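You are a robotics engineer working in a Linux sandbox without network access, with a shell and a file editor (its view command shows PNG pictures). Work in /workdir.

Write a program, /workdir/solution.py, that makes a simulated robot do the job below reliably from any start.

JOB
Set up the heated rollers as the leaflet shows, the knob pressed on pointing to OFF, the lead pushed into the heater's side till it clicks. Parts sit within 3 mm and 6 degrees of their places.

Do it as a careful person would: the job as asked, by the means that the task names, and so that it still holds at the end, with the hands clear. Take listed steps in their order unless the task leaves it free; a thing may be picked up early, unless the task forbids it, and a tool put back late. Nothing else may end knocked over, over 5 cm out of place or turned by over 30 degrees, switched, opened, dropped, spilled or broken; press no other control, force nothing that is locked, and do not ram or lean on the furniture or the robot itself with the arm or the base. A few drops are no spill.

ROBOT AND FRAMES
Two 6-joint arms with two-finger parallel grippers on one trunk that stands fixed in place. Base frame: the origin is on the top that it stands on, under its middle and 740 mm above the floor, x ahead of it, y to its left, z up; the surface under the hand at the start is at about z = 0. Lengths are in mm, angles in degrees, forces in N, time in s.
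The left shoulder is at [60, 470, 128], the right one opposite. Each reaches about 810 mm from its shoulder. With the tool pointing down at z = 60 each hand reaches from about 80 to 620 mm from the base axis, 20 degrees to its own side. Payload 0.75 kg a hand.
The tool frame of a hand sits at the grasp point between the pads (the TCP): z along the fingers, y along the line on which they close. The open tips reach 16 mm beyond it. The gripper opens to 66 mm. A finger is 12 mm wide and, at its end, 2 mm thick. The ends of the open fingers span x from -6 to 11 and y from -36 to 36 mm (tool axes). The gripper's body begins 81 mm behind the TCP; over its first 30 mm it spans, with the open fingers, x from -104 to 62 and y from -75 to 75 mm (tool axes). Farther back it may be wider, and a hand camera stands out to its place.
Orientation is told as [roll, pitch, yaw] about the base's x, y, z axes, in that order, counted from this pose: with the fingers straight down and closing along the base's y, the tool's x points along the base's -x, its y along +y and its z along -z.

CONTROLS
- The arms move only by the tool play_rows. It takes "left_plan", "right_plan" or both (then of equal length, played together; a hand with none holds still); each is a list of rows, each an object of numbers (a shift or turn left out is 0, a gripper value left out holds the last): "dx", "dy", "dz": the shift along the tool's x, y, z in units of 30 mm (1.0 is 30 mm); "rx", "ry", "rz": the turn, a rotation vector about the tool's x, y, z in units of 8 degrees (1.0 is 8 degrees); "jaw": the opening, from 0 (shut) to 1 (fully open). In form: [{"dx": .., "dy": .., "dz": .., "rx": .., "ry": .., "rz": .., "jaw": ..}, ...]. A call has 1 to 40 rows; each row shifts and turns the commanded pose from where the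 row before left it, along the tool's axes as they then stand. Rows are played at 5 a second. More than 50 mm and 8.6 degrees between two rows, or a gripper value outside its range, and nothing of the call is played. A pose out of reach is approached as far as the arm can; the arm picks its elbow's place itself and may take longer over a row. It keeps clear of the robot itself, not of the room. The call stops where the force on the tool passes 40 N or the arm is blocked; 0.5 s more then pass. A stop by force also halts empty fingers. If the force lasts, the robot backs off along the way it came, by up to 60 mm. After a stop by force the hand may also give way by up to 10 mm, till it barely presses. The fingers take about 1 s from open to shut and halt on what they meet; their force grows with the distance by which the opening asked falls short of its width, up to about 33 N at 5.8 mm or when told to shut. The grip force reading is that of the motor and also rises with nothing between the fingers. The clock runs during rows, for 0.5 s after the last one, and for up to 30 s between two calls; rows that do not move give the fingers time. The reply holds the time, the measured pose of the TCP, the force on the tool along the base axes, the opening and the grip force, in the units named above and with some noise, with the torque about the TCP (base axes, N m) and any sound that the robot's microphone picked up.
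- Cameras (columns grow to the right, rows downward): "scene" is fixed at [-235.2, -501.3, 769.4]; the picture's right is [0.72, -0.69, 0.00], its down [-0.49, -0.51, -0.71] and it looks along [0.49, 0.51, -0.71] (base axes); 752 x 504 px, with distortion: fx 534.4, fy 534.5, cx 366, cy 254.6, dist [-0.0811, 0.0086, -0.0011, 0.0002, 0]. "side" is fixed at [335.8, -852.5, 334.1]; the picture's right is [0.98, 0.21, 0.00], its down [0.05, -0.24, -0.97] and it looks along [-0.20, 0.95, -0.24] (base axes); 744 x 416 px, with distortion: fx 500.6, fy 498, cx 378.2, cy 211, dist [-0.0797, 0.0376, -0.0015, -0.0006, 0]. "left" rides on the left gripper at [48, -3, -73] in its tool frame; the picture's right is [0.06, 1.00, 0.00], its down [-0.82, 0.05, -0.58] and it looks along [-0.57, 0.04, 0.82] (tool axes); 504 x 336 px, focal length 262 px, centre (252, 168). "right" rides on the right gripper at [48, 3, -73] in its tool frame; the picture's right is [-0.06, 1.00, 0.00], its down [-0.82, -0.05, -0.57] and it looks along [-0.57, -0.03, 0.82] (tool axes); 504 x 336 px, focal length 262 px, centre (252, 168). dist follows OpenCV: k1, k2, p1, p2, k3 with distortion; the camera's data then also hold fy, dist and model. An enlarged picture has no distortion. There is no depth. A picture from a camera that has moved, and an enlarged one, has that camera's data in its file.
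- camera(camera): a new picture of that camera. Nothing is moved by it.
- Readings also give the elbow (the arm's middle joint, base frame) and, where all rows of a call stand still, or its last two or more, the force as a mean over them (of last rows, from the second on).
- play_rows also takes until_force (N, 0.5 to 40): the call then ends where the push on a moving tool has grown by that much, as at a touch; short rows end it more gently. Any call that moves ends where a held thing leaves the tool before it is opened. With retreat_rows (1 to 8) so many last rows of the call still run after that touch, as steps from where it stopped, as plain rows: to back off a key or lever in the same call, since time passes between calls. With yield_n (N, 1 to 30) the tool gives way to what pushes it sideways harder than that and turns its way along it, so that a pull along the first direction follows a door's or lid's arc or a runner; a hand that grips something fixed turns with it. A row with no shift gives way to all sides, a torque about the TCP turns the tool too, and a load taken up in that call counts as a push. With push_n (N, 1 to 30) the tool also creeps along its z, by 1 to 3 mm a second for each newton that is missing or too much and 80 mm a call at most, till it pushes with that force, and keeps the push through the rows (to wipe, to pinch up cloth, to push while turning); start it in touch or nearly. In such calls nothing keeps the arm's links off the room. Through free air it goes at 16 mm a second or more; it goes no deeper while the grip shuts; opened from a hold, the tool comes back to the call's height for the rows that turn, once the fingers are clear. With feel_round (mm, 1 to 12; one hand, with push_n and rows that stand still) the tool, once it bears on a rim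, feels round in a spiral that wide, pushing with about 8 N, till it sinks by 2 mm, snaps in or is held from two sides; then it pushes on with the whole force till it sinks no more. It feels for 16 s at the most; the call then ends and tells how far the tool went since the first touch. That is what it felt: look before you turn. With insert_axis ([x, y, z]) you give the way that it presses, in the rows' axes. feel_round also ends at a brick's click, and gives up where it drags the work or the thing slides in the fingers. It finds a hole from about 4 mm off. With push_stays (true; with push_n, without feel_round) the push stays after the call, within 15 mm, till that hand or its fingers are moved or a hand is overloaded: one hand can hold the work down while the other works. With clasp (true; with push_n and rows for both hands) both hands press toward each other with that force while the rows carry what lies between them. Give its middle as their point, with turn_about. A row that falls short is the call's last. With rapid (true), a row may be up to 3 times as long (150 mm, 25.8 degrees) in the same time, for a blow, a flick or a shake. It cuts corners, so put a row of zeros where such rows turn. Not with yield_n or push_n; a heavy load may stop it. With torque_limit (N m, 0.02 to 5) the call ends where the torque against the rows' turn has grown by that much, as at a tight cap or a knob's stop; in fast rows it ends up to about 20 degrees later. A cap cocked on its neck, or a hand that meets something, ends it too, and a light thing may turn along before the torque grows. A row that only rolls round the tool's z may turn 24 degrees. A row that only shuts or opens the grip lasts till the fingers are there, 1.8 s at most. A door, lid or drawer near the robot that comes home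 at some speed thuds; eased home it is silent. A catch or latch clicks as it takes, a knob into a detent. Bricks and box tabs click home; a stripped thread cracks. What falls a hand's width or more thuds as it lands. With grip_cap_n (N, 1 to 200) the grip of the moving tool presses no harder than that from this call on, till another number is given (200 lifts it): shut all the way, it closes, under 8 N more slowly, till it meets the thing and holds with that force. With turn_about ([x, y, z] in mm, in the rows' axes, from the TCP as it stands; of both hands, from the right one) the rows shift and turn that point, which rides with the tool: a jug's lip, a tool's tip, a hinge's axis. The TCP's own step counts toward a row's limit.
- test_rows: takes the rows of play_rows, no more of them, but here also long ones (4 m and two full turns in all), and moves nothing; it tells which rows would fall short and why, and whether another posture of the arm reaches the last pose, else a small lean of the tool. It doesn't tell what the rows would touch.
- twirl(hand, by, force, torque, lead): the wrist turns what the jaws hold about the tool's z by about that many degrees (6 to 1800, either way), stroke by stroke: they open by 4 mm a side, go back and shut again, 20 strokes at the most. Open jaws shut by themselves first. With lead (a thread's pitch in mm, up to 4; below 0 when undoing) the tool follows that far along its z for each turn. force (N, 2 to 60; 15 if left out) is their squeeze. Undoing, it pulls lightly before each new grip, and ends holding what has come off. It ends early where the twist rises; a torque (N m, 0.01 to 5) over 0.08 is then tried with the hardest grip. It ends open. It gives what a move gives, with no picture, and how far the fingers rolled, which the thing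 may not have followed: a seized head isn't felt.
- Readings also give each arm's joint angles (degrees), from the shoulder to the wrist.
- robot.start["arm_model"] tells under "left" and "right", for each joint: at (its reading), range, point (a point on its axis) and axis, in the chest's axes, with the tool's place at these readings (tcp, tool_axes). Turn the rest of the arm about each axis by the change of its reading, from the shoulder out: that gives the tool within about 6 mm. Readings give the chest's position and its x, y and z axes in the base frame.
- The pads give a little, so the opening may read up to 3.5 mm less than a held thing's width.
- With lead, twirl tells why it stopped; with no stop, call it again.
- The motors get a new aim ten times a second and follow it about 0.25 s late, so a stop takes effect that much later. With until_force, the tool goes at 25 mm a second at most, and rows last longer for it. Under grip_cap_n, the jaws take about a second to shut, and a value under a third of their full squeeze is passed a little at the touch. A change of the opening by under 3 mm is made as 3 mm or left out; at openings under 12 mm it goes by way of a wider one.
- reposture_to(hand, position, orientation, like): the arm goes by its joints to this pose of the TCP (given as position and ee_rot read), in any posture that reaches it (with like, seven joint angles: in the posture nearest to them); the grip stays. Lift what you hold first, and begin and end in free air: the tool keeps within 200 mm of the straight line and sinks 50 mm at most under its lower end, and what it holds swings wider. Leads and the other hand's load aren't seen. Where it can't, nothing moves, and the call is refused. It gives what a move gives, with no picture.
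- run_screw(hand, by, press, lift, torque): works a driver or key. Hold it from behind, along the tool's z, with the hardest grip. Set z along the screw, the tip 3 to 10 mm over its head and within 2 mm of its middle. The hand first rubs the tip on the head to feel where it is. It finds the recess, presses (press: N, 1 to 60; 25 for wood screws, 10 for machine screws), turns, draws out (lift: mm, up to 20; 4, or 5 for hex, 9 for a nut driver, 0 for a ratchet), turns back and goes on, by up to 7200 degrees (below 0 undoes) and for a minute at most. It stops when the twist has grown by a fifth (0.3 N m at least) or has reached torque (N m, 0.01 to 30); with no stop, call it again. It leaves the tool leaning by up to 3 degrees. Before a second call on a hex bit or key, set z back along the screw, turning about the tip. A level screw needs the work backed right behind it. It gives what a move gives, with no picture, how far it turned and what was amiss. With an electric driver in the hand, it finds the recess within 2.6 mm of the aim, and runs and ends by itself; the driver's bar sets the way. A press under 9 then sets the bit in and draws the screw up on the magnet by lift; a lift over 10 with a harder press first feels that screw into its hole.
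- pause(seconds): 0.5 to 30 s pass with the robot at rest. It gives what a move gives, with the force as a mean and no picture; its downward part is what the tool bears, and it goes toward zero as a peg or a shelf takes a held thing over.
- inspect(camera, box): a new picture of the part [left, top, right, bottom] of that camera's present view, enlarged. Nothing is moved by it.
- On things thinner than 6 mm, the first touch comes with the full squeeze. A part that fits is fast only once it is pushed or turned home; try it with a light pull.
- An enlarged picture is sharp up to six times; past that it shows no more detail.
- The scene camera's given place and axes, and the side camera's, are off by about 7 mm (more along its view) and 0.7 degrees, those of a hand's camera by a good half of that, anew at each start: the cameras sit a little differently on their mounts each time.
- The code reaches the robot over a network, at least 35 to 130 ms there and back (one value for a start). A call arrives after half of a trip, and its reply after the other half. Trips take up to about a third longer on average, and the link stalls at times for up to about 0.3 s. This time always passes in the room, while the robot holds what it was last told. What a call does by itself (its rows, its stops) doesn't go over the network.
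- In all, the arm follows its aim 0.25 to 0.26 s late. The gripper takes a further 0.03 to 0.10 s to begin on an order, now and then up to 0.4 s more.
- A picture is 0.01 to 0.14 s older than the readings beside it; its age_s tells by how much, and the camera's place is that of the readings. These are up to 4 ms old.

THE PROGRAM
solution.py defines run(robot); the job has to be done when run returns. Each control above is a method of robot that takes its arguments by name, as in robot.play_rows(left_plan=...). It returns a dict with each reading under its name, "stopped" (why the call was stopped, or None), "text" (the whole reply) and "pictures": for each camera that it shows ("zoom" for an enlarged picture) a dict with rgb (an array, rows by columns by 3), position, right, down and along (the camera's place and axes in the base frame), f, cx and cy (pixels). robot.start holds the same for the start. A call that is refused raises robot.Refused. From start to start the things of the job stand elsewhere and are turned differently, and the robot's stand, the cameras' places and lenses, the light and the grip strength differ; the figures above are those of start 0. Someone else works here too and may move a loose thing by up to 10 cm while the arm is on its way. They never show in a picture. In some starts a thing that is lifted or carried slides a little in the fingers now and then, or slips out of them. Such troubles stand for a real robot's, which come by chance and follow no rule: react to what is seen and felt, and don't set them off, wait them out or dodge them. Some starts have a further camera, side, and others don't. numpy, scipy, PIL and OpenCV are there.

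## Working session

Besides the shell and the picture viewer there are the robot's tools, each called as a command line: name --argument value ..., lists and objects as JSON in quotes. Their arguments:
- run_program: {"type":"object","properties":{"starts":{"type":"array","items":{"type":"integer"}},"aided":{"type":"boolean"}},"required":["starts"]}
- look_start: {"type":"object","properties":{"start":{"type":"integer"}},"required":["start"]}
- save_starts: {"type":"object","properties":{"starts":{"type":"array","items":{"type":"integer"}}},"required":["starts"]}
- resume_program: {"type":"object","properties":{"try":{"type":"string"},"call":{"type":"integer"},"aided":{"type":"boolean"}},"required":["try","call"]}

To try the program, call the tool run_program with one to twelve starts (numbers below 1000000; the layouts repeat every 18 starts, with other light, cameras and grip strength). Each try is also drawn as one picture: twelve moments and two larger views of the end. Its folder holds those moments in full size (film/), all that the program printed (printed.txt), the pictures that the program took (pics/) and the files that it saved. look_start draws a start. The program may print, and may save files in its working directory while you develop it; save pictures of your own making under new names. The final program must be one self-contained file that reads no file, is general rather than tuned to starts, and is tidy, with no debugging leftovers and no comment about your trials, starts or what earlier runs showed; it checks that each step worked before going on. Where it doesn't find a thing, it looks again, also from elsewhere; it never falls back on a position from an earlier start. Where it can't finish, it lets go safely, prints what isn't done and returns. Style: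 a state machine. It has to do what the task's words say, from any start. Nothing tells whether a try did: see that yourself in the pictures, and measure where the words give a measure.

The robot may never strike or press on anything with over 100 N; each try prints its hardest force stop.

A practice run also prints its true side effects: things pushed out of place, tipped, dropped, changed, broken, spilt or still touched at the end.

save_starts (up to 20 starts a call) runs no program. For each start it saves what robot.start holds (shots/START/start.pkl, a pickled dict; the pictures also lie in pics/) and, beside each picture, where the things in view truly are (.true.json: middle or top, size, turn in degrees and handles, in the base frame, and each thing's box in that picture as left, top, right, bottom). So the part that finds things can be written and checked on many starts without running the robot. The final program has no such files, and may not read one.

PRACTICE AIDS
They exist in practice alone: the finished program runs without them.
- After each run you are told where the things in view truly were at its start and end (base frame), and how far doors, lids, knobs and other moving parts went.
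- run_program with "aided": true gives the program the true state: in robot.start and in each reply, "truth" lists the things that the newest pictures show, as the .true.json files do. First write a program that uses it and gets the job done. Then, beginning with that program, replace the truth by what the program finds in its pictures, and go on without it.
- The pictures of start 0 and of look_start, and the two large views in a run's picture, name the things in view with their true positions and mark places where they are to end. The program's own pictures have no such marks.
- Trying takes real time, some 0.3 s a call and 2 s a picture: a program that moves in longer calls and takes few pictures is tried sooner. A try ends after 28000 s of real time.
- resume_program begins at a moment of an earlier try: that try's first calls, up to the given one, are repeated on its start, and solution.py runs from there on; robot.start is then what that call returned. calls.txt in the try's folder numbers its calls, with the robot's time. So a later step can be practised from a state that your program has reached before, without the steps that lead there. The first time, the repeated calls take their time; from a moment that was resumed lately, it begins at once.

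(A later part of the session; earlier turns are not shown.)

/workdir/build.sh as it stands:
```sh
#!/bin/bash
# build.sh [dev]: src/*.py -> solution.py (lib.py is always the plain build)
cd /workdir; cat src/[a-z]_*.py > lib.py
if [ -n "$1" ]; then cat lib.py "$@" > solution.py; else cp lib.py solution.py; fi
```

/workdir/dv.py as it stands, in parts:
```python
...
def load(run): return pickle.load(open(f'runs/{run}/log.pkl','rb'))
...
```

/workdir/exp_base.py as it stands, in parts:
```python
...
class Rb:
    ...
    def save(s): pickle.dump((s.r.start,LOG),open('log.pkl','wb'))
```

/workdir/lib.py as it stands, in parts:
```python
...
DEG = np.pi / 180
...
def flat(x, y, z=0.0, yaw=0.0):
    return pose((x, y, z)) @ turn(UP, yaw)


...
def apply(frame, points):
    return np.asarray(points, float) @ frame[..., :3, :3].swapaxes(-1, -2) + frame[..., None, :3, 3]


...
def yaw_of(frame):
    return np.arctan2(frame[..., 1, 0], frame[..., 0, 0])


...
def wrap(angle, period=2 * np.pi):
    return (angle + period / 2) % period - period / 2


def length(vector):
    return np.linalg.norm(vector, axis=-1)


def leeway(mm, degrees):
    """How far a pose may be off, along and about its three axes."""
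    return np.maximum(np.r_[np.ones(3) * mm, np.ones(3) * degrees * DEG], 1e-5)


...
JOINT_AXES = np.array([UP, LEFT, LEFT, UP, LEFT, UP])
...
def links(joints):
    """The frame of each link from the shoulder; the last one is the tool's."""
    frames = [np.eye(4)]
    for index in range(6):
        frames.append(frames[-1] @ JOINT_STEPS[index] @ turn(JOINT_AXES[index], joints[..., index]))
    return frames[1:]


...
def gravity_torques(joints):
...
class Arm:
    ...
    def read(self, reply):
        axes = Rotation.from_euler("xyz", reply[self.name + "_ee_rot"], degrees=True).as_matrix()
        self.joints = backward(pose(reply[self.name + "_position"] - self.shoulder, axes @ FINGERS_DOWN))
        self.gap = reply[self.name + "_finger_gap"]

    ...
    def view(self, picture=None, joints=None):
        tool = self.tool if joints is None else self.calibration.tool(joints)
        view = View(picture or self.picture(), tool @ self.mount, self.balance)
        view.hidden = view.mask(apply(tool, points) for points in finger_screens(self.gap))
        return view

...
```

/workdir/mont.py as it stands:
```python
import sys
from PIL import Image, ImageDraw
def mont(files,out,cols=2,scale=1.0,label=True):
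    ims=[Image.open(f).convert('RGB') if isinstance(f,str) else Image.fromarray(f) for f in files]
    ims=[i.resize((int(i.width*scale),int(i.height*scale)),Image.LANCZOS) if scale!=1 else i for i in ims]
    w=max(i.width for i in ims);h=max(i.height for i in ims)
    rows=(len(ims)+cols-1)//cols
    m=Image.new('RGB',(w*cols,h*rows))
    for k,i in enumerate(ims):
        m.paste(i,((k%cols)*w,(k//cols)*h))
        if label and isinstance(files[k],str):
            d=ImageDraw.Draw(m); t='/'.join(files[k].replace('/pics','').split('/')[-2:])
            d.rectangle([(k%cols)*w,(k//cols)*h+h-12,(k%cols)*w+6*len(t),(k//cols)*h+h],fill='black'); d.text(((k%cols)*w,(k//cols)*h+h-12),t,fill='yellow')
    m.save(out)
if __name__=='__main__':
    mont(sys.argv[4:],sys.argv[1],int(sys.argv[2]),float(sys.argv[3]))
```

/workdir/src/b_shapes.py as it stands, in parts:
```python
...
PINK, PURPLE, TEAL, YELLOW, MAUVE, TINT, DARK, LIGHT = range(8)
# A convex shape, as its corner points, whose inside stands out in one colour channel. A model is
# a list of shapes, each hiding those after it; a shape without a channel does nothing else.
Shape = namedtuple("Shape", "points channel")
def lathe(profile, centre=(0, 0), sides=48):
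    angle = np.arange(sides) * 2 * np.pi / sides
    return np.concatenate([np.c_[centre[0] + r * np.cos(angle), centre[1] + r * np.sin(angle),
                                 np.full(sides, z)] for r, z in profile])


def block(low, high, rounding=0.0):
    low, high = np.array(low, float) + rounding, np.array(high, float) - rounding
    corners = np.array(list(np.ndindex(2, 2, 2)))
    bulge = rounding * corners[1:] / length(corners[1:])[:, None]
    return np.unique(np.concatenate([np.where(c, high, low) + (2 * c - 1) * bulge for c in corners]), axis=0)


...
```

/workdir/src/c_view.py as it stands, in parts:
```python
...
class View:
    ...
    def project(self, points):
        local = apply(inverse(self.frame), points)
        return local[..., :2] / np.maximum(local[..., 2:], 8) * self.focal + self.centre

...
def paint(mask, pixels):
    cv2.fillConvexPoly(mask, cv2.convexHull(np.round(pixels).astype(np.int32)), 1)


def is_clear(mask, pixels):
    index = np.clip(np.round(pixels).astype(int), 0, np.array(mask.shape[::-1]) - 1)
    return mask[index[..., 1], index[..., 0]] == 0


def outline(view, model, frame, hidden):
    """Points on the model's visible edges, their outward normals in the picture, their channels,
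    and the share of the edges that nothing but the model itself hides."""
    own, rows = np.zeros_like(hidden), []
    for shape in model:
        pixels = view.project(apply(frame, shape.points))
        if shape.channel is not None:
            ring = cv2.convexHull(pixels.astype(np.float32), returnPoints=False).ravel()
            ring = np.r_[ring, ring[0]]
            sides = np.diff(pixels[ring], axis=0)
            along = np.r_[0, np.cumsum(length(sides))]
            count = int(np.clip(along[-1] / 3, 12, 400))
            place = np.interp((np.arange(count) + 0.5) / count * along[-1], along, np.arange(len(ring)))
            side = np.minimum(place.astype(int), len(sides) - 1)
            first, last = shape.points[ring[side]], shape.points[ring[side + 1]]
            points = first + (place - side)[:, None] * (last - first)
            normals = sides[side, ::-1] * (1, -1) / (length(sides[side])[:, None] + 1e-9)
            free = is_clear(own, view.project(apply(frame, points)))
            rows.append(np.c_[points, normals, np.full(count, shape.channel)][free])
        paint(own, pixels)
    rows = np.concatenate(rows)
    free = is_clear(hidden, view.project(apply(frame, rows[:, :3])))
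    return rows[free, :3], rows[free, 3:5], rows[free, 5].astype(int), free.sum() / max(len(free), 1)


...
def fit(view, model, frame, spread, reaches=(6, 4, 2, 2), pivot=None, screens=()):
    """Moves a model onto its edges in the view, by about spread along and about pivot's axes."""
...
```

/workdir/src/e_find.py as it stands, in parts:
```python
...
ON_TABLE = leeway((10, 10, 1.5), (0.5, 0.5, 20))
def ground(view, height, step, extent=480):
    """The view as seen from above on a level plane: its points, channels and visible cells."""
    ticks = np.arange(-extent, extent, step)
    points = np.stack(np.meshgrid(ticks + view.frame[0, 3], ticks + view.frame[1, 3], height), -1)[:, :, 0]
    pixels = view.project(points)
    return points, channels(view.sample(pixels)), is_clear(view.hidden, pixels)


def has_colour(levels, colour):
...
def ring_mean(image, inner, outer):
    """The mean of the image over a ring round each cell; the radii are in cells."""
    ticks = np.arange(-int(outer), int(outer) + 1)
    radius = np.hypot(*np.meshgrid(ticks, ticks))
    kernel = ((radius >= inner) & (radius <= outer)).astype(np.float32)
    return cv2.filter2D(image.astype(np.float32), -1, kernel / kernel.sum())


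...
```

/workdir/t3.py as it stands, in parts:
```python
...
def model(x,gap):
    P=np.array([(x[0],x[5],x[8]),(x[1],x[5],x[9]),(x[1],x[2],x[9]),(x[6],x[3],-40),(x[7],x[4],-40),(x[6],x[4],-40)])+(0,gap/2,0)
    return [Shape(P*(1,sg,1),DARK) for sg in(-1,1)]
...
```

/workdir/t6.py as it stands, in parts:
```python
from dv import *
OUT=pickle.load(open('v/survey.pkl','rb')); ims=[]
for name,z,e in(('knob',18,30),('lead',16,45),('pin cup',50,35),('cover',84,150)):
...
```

View /workdir/v/m.png

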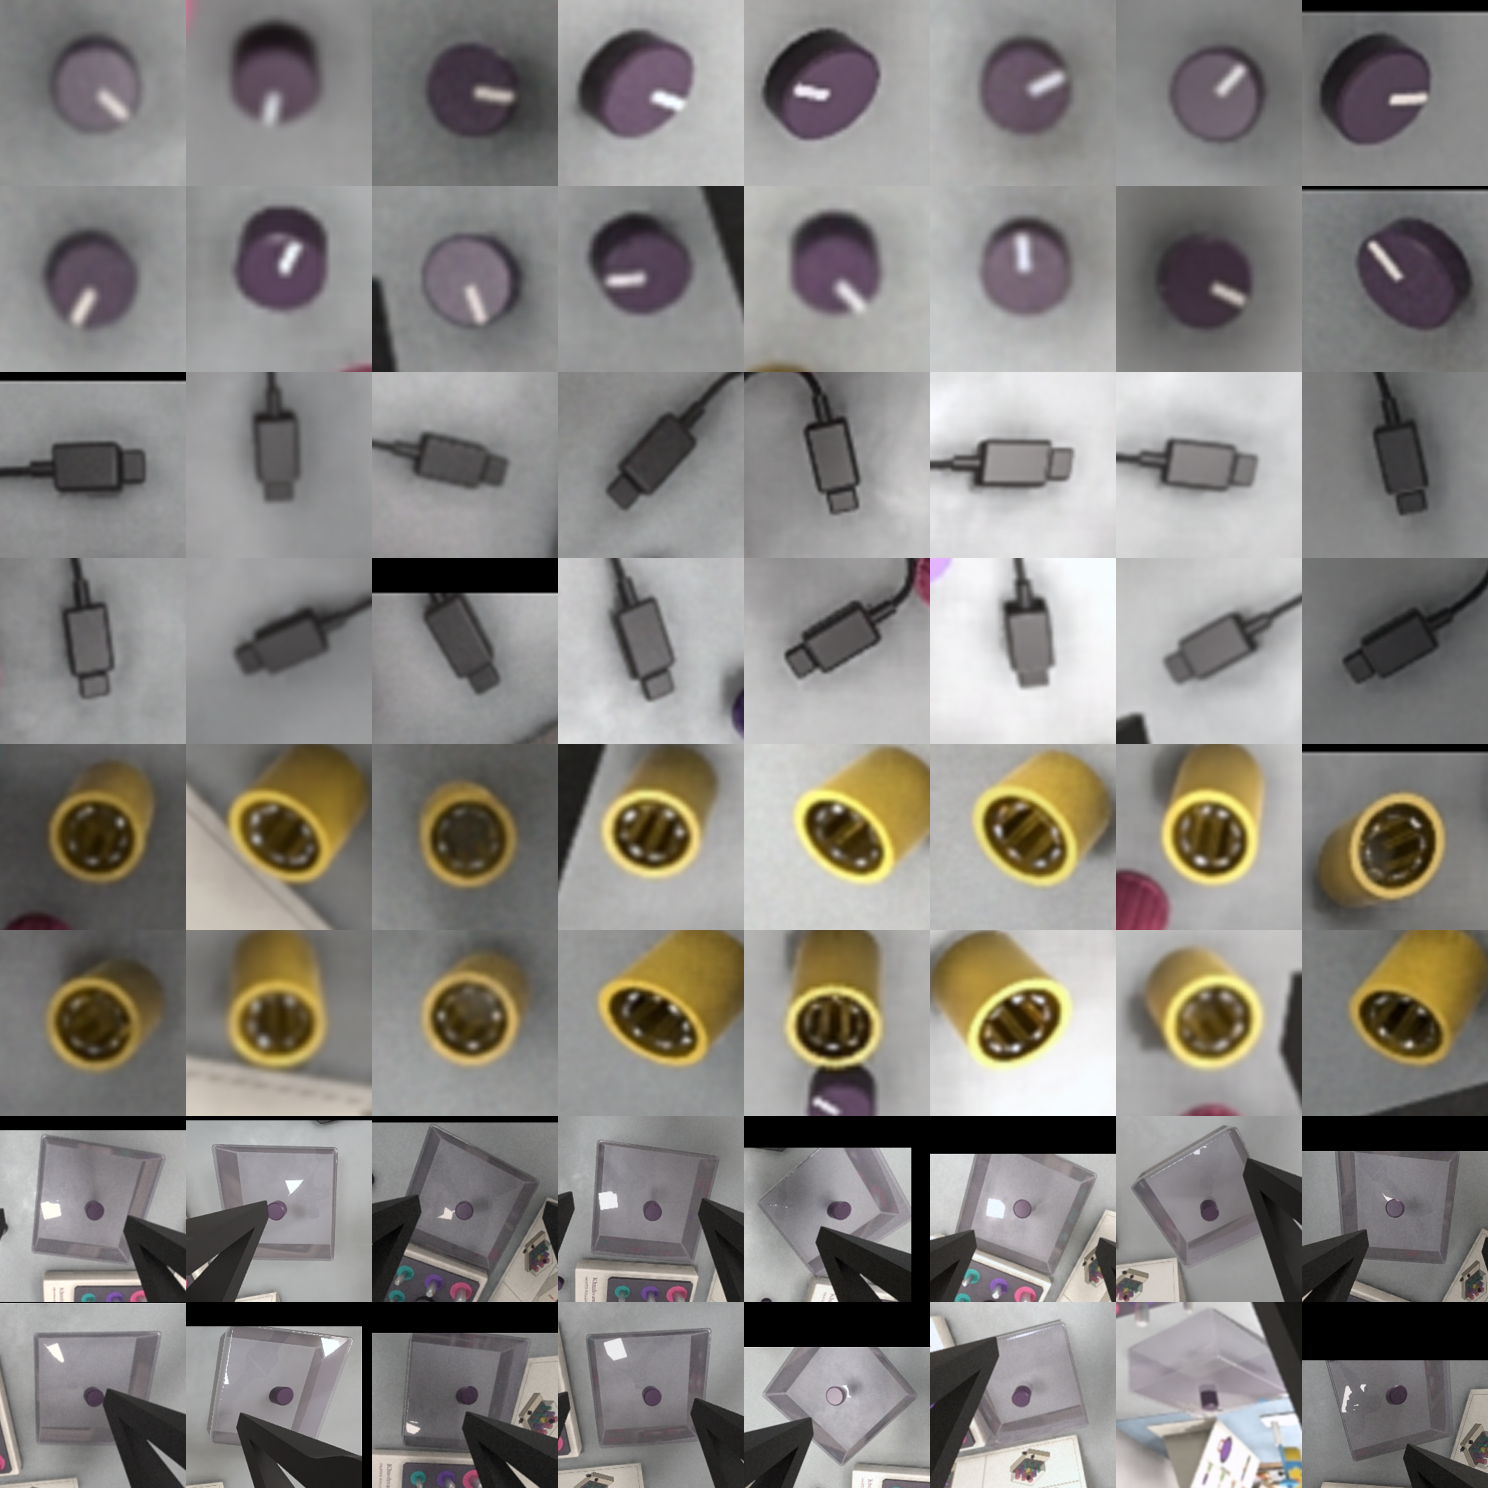

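```bash
cd /workdir && cat >> src/b_shapes.py <<'E'
# A part's frame: origin under its middle, x along the knob's line or the connector's nose.
# period: the turn after which it looks the same, 0 if it is round. spot: how it is spotted from
# above, as a height, the radius of a disc and the radii of a ring that differs from the disc.
Kind = namedtuple("Kind", "name colour radius height width grip_height period spot model")


def roller(name, colour, r):
    return Kind(name, colour, r, 62, 2 * r, 50, 0, (62, 3, 6, r - 2), [
        Shape(lathe([(4, 62)], sides=24), LIGHT),
        Shape(lathe([(r, 57), (r, 60.3), (r - 1.5, 62)]), colour),
        Shape(lathe([(r - 0.7, 4), (r - 0.7, 57)]), colour),
        Shape(lathe([(r, 0), (r, 4)]), colour)])


LARGE = roller("large roller", PINK, 19)
MEDIUM = roller("medium roller", PURPLE, 15.5)
SMALL = roller("small roller", TEAL, 12.5)
CUP = Kind("pin cup", YELLOW, 18, 50, 36, 44, 0, (50, 13, 15, 18), [
    Shape(lathe([(15, 50)]), DARK),
    Shape(lathe([(18, 0), (18, 50)]), YELLOW)])
KNOB = Kind("knob", MAUVE, 15, 18, 30, 21, 2 * np.pi, (16, 13, 19, 24), [
    Shape(block((2, -1.5, 18.2), (14, 1.5, 18.2)), LIGHT),
    Shape(lathe([(15, 0), (15, 17), (14, 18)]), MAUVE)])
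COVER = Kind("cover", MAUVE, 94, 106, 26, 104, np.pi / 2, (100, 11, 17, 22), [
    Shape(lathe([(13, 84), (13, 105), (12, 106)]), MAUVE),
    Shape(block((-94, -94, 0), (94, 94, 84)), TINT)])
LEAD = Kind("lead", DARK, 24, 16, 22, 17, 2 * np.pi, (12, 13, 26, 32), [
    Shape(block((-23, -11, 0), (11, 11, 16), 1.5), DARK),
    Shape(block((11, -7.5, 3.5), (23, 7.5, 12.5), 1), DARK),
    Shape(block((-33, -4, 4), (-19, 4, 12), 3.9), DARK)])
KINDS = [CUP, LARGE, MEDIUM, SMALL, KNOB, COVER, LEAD]


E
cat >> src/e_find.py <<'E'
def spots(view, kind, floor=0.0):
    """Places where a part of this kind may stand, the likeliest first."""
    step = 2
    height, disc, inner, outer = kind.spot
    points, levels, clear = ground(view, floor + height, step, 400)

    def within(image):
        return ring_mean(image, 0, disc / step)

    def around(image):
        return ring_mean(image, inner / step, outer / step)

    if kind is LEAD:
        grey = (abs(levels[..., :4]).max(-1) < 0.2) & clear
        score = (within(levels[..., DARK]) - around(levels[..., DARK])) * (within(grey) > 0.9)
    elif kind is CUP:
        score = (within(levels[..., DARK]) - around(levels[..., DARK])) * (around(has_colour(levels, YELLOW)) > 0.6)
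    elif kind.colour == MAUVE:
        mauve = np.clip(np.minimum(levels[..., PINK], levels[..., PURPLE]), 0, 0.2) * clear
        mauve *= levels[..., :2].max(-1) < 0.65
        score = 5 * (within(mauve) - around(mauve))
    else:
        coloured = has_colour(levels, kind.colour) & clear
        score = (around(coloured) - within(coloured)) * (around(coloured) > 0.6)
    peaks = (score > 0.25) & (score == cv2.dilate(score, np.ones((15, 15))))
    return points[peaks][np.argsort(-score[peaks])[:5], :2]


def fit_standing(view, kind, place, floor=0.0):
    """The best fit of an upright part near a place, whichever way it is turned."""
    yaws = np.arange(0, kind.period or 0.01, (8 if kind is COVER else 30) * DEG)
    rough = [fit(view, kind.model, flat(*place, floor, yaw), ON_TABLE, (8, 4, 2)) for yaw in yaws]
    best = max(rough, key=lambda found: found.support).frame
    return fit(view, kind.model, flat(*best[:2, 3], floor, yaw_of(best)), ON_TABLE, (3, 2, 2))


E
./build.sh; cat > t7.py <<'E'
from dv import *
import time
OUT=pickle.load(open('v/survey.pkl','rb')); R=[]; t0=time.time()
for s,(VV,T) in OUT.items():
    for k in KINDS:
        TT=[f for n,f in T if n==k.name]
        for vi,v in enumerate(VV):
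            for p in spots(v,k):
                if abs(p[1])>460 or p[0]>260 or (abs(p[0])<130 and abs(p[1])<102): continue
                f=fit_standing(v,k,p); d=[length(f.frame[:2,3]-t[:2,3]) for t in TT]; i=int(np.argmin(d))
                m=fit(v,k.model[:1],f.frame,leeway(0,0),(2,))
                R.append((KINDS.index(k),s,vi,i,d[i],abs(wrap(yaw_of(f.frame)-yaw_of(TT[i])-np.pi/2,k.period or .001))/DEG,f.support,f.seen,f.count,m.support,m.seen,length(f.frame[:3,3]-v.frame[:3,3]),*f.frame[:2,3],yaw_of(f.frame)))
print(time.time()-t0); R=np.array(R); np.save('v/det.npy',R)
for i,k in enumerate(KINDS):
    r=R[R[:,0]==i]; g=r[r[:,4]<22]; b=r[r[:,4]>=22]
    best=np.array([max(g[(g[:,1]==s)&(g[:,3]==j)],key=lambda x:x[6]*min(1,x[7]*2),default=np.zeros(15)) for s in OUT for j in range(sum(n==k.name for n,f in OUT[s][1]))])
    print(k.name,len(g),'best sup',np.sort(best[:,6])[:5],'err',np.sort(best[:,4])[-3:],'yaw',np.sort(best[:,5])[-3:],'all',np.percentile(g[:,6],[0,10,50]),'mark',np.percentile(g[:,9],[0,10,50]),'false',len(b))
    print(b[np.argsort(-b[:,6])][:3,[1,2,4,6,7,8,9,11,12,13]]); print(g[g[:,5]>10][:,[1,2,5,6,7,9,11]][:6])
E
python3 t7.py
```

```text
51.619831800460815
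pin cup 51 best sup [0.91 0.97 0.98 1.   1.  ] err [2.32 2.36 3.68] yaw [0.02 0.02 0.02] all [0.64 0.77 0.88] mark [0.55 0.82 0.96] false 15
[[   5.      1.     68.61    0.      0.      0.      0.    434.82 -245.34  -70.51]
 [   5.      1.     95.29    0.      0.      0.      0.    445.39 -271.34  -76.51]
 [   5.      1.     50.19    0.      0.      0.      0.    428.29 -227.34  -66.51]]
[]
large roller 146 best sup [0.81 0.82 0.83 0.83 0.84] err [2.77 2.89 2.91] yaw [0.03 0.03 0.03] all [0.26 0.74 0.81] mark [0.42 1.   1.  ] false 3
[[   8.      9.     68.18    0.24    0.88   14.      0.    551.96 -201.61 -130.19]
 [   5.      0.     23.04    0.13    1.     15.      0.17  349.98   77.72 -160.81]
 [  14.      7.     23.98    0.11    1.      7.      0.25  526.38  -45.72 -256.13]]
[]
medium roller 102 best sup [0.85 0.86 0.86 0.87 0.88] err [2.86 3.01 3.82] yaw [0.02 0.02 0.03] all [0.6  0.73 0.83] mark [0. 1. 1.] false 0
[]
[]
small roller 155 best sup [0.85 0.86 0.88 0.9  0.9 ] err [6.08 6.22 9.04] yaw [0.03 0.03 0.03] all [0.38 0.76 0.86] mark [0. 1. 1.] false 4
[[   1.      9.     61.14    0.17    1.      9.      0.    592.12   -7.31 -126.7 ]
 [   1.     11.     45.98    0.17    1.      9.      0.75  552.01   28.6  -107.31]
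 [   1.      7.     40.56    0.15    1.      8.      0.67  444.1    23.16 -117.59]]
[]
knob 53 best sup [0.97 0.97 0.98 1.   1.  ] err [2.04 2.43 2.66] yaw [1.01 1.59 3.33] all [0.76 0.88 0.97] mark [0.   0.08 1.  ] false 161
[[   5.     10.    292.1     0.92    0.29   11.      0.    404.84   25.54  245.53]
 [   5.      9.    315.02    0.78    0.25    7.      0.    491.22   64.47  236.91]
 [   0.      5.    433.4     0.7     0.28    7.      0.    404.24  -62.22 -195.05]]
[[  1.     3.    12.85   0.83   0.7    0.   452.37]
 [  3.     8.   146.01   1.     0.39   0.   390.71]
 [ 10.     0.    14.8    0.8    1.     0.42 481.26]
 [ 14.     8.    29.07   1.     0.33   0.   428.48]
 [ 14.    10.   149.22   0.88   0.24   0.   449.8 ]]
cover 34 best sup [0.79 0.83 0.83 0.88 0.88] err [1.49 1.76 3.03] yaw [0.47 0.47 0.52] all [0.19 0.51 0.77] mark [0.   0.25 0.6 ] false 182
[[   5.     12.    147.05    0.35    0.64   46.      0.12  465.44   65.64  115.96]
 [  11.      5.    433.89    0.34    0.49   32.      0.2   515.21   54.61 -120.4 ]
 [   1.     13.    186.32    0.31    0.34   28.      0.07  473.94  -52.04  129.63]]
[]
lead 40 best sup [0.72 0.73 0.75 0.8  0.81] err [2.1  2.38 2.73] yaw [0.86 1.22 1.88] all [0.4  0.52 0.67] mark [0.42 0.59 0.72] false 256
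[[   1.      6.    441.06    0.58    1.     21.      0.74  457.15  163.37 -314.34]
 [   1.     10.    113.09    0.56    1.     18.      0.62  556.63 -345.71 -102.7 ]
 [  14.      9.    230.72    0.56    1.     18.      0.48  503.07 -399.23  -48.03]]
[[  0.     4.   179.81   0.67   1.     1.   378.93]
 [  1.     2.   178.72   0.59   1.     0.8  400.33]
 [  3.     0.   175.65   0.58   0.7    0.71 338.08]
 [  3.     1.   171.02   0.56   1.     0.65 393.26]
 [  3.     3.   176.71   0.52   1.     0.69 408.42]
 [  3.     4.   172.56   0.65   1.     0.65 425.57]]
```

```bash
cd /workdir && python3 - <<'E'
s=open('src/c_view.py').read()
old=s[s.index("    own, rows = np.zeros_like(hidden), []"):s.index("        if shape.channel is not None:")]
s=s.replace(old,'''    corners = [view.project(apply(frame, shape.points)) for shape in model]
    alike = {channel: np.zeros_like(hidden) for channel in {shape.channel for shape in model}}
    for shape, pixels in zip(model, corners):
        paint(alike[shape.channel], pixels)
    nearer, rows = np.zeros_like(hidden), []
    for shape, pixels in zip(model, corners):
''')
s=s.replace('''            free = is_clear(own, view.project(apply(frame, points)))
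''','''            on_edge = view.project(apply(frame, points))
            free = is_clear(nearer, on_edge) & is_clear(alike[shape.channel], on_edge + 2 * normals)
''').replace("        paint(own, pixels)","        paint(nearer, pixels)").replace("along[-1] / 3, 12, 400","along[-1] / 3, 20, 400")
open('src/c_view.py','w').write(s)
s=open('src/b_shapes.py').read()
s=s.replace("# a list of shapes, each hiding those after it; a shape without a channel does nothing else.","# a list of shapes, each hiding those after it. Shapes of one channel merge into one outline, and\n# a shape without a channel only hides.")
s=s.replace('''    Shape(block((-23, -11, 0), (11, 11, 16), 1.5), DARK),
    Shape(block((11, -7.5, 3.5), (23, 7.5, 12.5), 1), DARK),
    Shape(block((-33, -4, 4), (-19, 4, 12), 3.9), DARK)])''','''    Shape(block((-17, -11, 0), (17, 11, 16), 1.5), DARK),
    Shape(block((15, -7.5, 3.5), (29, 7.5, 12.5), 1), DARK),
    Shape(lathe([(4, -17), (3.5, -27), (2, -36)], (8, 0), 12)[:, ::-1], DARK)])''').replace('"lead", DARK, 24','"lead", DARK, 28')
open('src/b_shapes.py','w').write(s)
s=open('src/e_find.py').read()
s=s.replace("(8 if kind is COVER else 30)","(8 if kind is COVER else 20)").replace("ON_TABLE, (8, 4, 2))","ON_TABLE, (8 if kind is COVER else 5, 3, 2))")
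open('src/e_find.py','w').write(s)
E
./build.sh; python3 t7.py | cut -c1-220
```

```text
65.88630294799805
pin cup 51 best sup [0.91 0.97 0.98 0.98 1.  ] err [2.24 2.31 2.32] yaw [0.02 0.02 0.03] all [0.73 0.77 0.89] mark [0.55 0.85 0.95] false 15
[[   5.      1.     68.61    0.      0.      0.      0.    434.82 -245.34  -70.51]
 [   5.      1.     95.29    0.      0.      0.      0.    445.39 -271.34  -76.51]
 [   5.      1.     50.19    0.      0.      0.      0.    428.29 -227.34  -66.51]]
[]
large roller 146 best sup [0.98 0.98 0.98 0.99 0.99] err [2.91 4.48 4.56] yaw [0.02 0.02 0.03] all [0.08 0.93 0.98] mark [0.25 1.   1.  ] false 3
[[   8.      9.     71.04    0.13    0.93    7.      0.2   549.9  -198.48 -126.73]
 [   1.      9.     23.82    0.11    1.      7.      0.3   541.18 -183.86 -111.65]
 [  14.      7.     24.05    0.09    0.78    4.      0.15  518.91  -51.33 -247.66]]
[]
medium roller 102 best sup [0.96 0.97 0.98 0.98 0.98] err [4.13 4.95 6.42] yaw [0.03 0.03 0.03] all [0.63 0.88 0.97] mark [0. 1. 1.] false 0
[]
[]
small roller 154 best sup [0.98 0.98 0.99 1.   1.  ] err [3.37 3.83 4.6 ] yaw [0.03 0.03 0.03] all [0.11 0.9  0.98] mark [0. 1. 1.] false 5
[[   1.      9.     50.98    0.25    0.73   10.      0.33  602.2     0.03 -137.89]
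 [   1.     11.     46.67    0.23    1.     14.      0.7   551.57   28.19 -106.73]
 [   1.      7.     40.21    0.22    1.     13.      0.65  444.42   23.35 -117.89]]
[]
knob 53 best sup [0.98 1.   1.   1.   1.  ] err [1.6  1.96 4.11] yaw [1.34 1.7  1.83] all [0.67 0.91 0.98] mark [0.   0.85 1.  ] false 161
[[  11.      5.    466.57    0.73    0.26    8.      0.    420.89  -27.16 -297.4 ]
 [  10.      3.     94.26    0.7     0.24    7.      0.    501.76 -286.93  -42.33]
 [  10.      5.    276.78    0.7     0.24    7.      0.    497.38  -63.87 -155.14]]
[[  3.     8.   153.98   1.     0.46   0.   390.79]
 [  8.     1.   174.53   1.     0.46   0.   451.1 ]
 [ 10.     0.   104.42   0.67   1.     0.15 480.99]
 [ 14.     8.    10.79   1.     0.37   0.   428.55]]
cover 33 best sup [0.78 0.83 0.83 0.87 0.88] err [1.49 1.77 3.03] yaw [0.47 0.47 0.52] all [0.17 0.52 0.78] mark [0.   0.23 0.62] false 183
[[   5.     12.    146.82    0.35    0.64   47.      0.12  465.26   65.65  116.21]
 [  11.      5.    433.92    0.34    0.65   32.      0.2   515.19   54.62 -120.43]
 [   0.      0.     32.26    0.31    0.68   39.      0.3   489.51  -43.38  231.03]]
[[ 10.     9.    11.16   0.17   0.66   0.05 468.32]]
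lead 40 best sup [0.89 0.9  0.94 0.96 0.96] err [6.55 6.66 7.02] yaw [0.69 1.17 1.25] all [0.28 0.47 0.88] mark [0.32 0.46 0.66] false 256
[[   1.     10.    117.06    0.59    1.     22.      0.24  545.67 -339.21  -87.92]
 [  14.     10.    193.69    0.59    1.     22.      0.24  543.72 -392.04  -92.32]
 [   8.     10.    682.08    0.57    0.61   16.      0.33  492.7  -385.58  433.15]]
[[  1.     7.   174.75   0.48   0.92   0.52 493.89]
 [  3.     0.    12.59   0.52   0.81   0.48 336.27]
 [  3.     7.   174.19   0.49   1.     0.52 418.  ]
 [  3.     9.   168.59   0.47   1.     0.38 567.2 ]
 [ 10.     8.   179.92   0.38   1.     0.5  444.14]
 [ 11.     7.    26.14   0.28   0.71   0.32 411.91]]
```

```bash
cd /workdir && cat > t8.py <<'E'
from dv import *
import glob
np.set_printoptions(precision=3)
D=[]
for f in glob.glob('runs/'+sys.argv[1]+'_start*'):
    st,L=load(f[5:])
    for e in L:
        if e['k']=='call' and 'time' in e['reply']: r=e['reply']
        if e['k']=='follow' and not r['stopped'] and (e['free'] or len(sys.argv)>2):
            h=e['arm']; F=links(e['q']); t=F[-1][:3,3]
            A=np.array([F[i][:3,:3]@JOINT_AXES[i] for i in range(6)]); P=np.array([x[:3,3] for x in F])
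            tr=np.cross(A,t-P)@r[h+'_wrist_force']/1000+A@r[h+'_torque']
            D.append([(e['aim']-e['q'])/DEG,gravity_torques(e['q']),tr,e['way']])
D=np.array(D);print(len(D))
for j in range(6):
    y=D[:,0,j]; A=np.c_[D[:,1,j],D[:,2,j],np.ones(len(D))]; x=np.linalg.lstsq(A,y,rcond=None)[0]
    B=np.c_[D[:,1,j],D[:,3,j],D[:,3,j]*abs(D[:,1,j])]; z=np.linalg.lstsq(B,y,rcond=None)[0]
    print(j,'tau,read,1',x,(y-A@x).std().round(3),'| tau,way,way*tau',z,(y-B@z).std().round(3),'| read*way',np.percentile(D[:,2,j]*D[:,3,j],[10,50,90]))
E
python3 t8.py 009
```

```text
136
0 tau,read,1 [ 0.    -0.032  0.002] 0.227 | tau,way,way*tau [0.    0.157 0.   ] 0.164 | read*way [-0.243 -0.019  0.233]
1 tau,read,1 [ 0.153  0.543 -1.256] 0.296 | tau,way,way*tau [-0.151  0.055  0.108] 0.152 | read*way [-0.208  0.159  0.592]
2 tau,read,1 [-0.123 -0.241  0.035] 0.224 | tau,way,way*tau [-0.118  0.539 -0.039] 0.236 | read*way [-2.043 -1.631 -1.154]
3 tau,read,1 [-0.713 -0.235  0.006] 0.148 | tau,way,way*tau [-0.351  0.017  0.896] 0.137 | read*way [-0.238 -0.056  0.099]
4 tau,read,1 [-1.33  -0.016  0.013] 0.232 | tau,way,way*tau [-0.149  0.27  -0.512] 0.183 | read*way [-1.13   0.47   1.122]
5 tau,read,1 [ 0.     0.06  -0.014] 0.262 | tau,way,way*tau [0.    0.154 0.   ] 0.211 | read*way [-0.029  0.007  0.041]
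```

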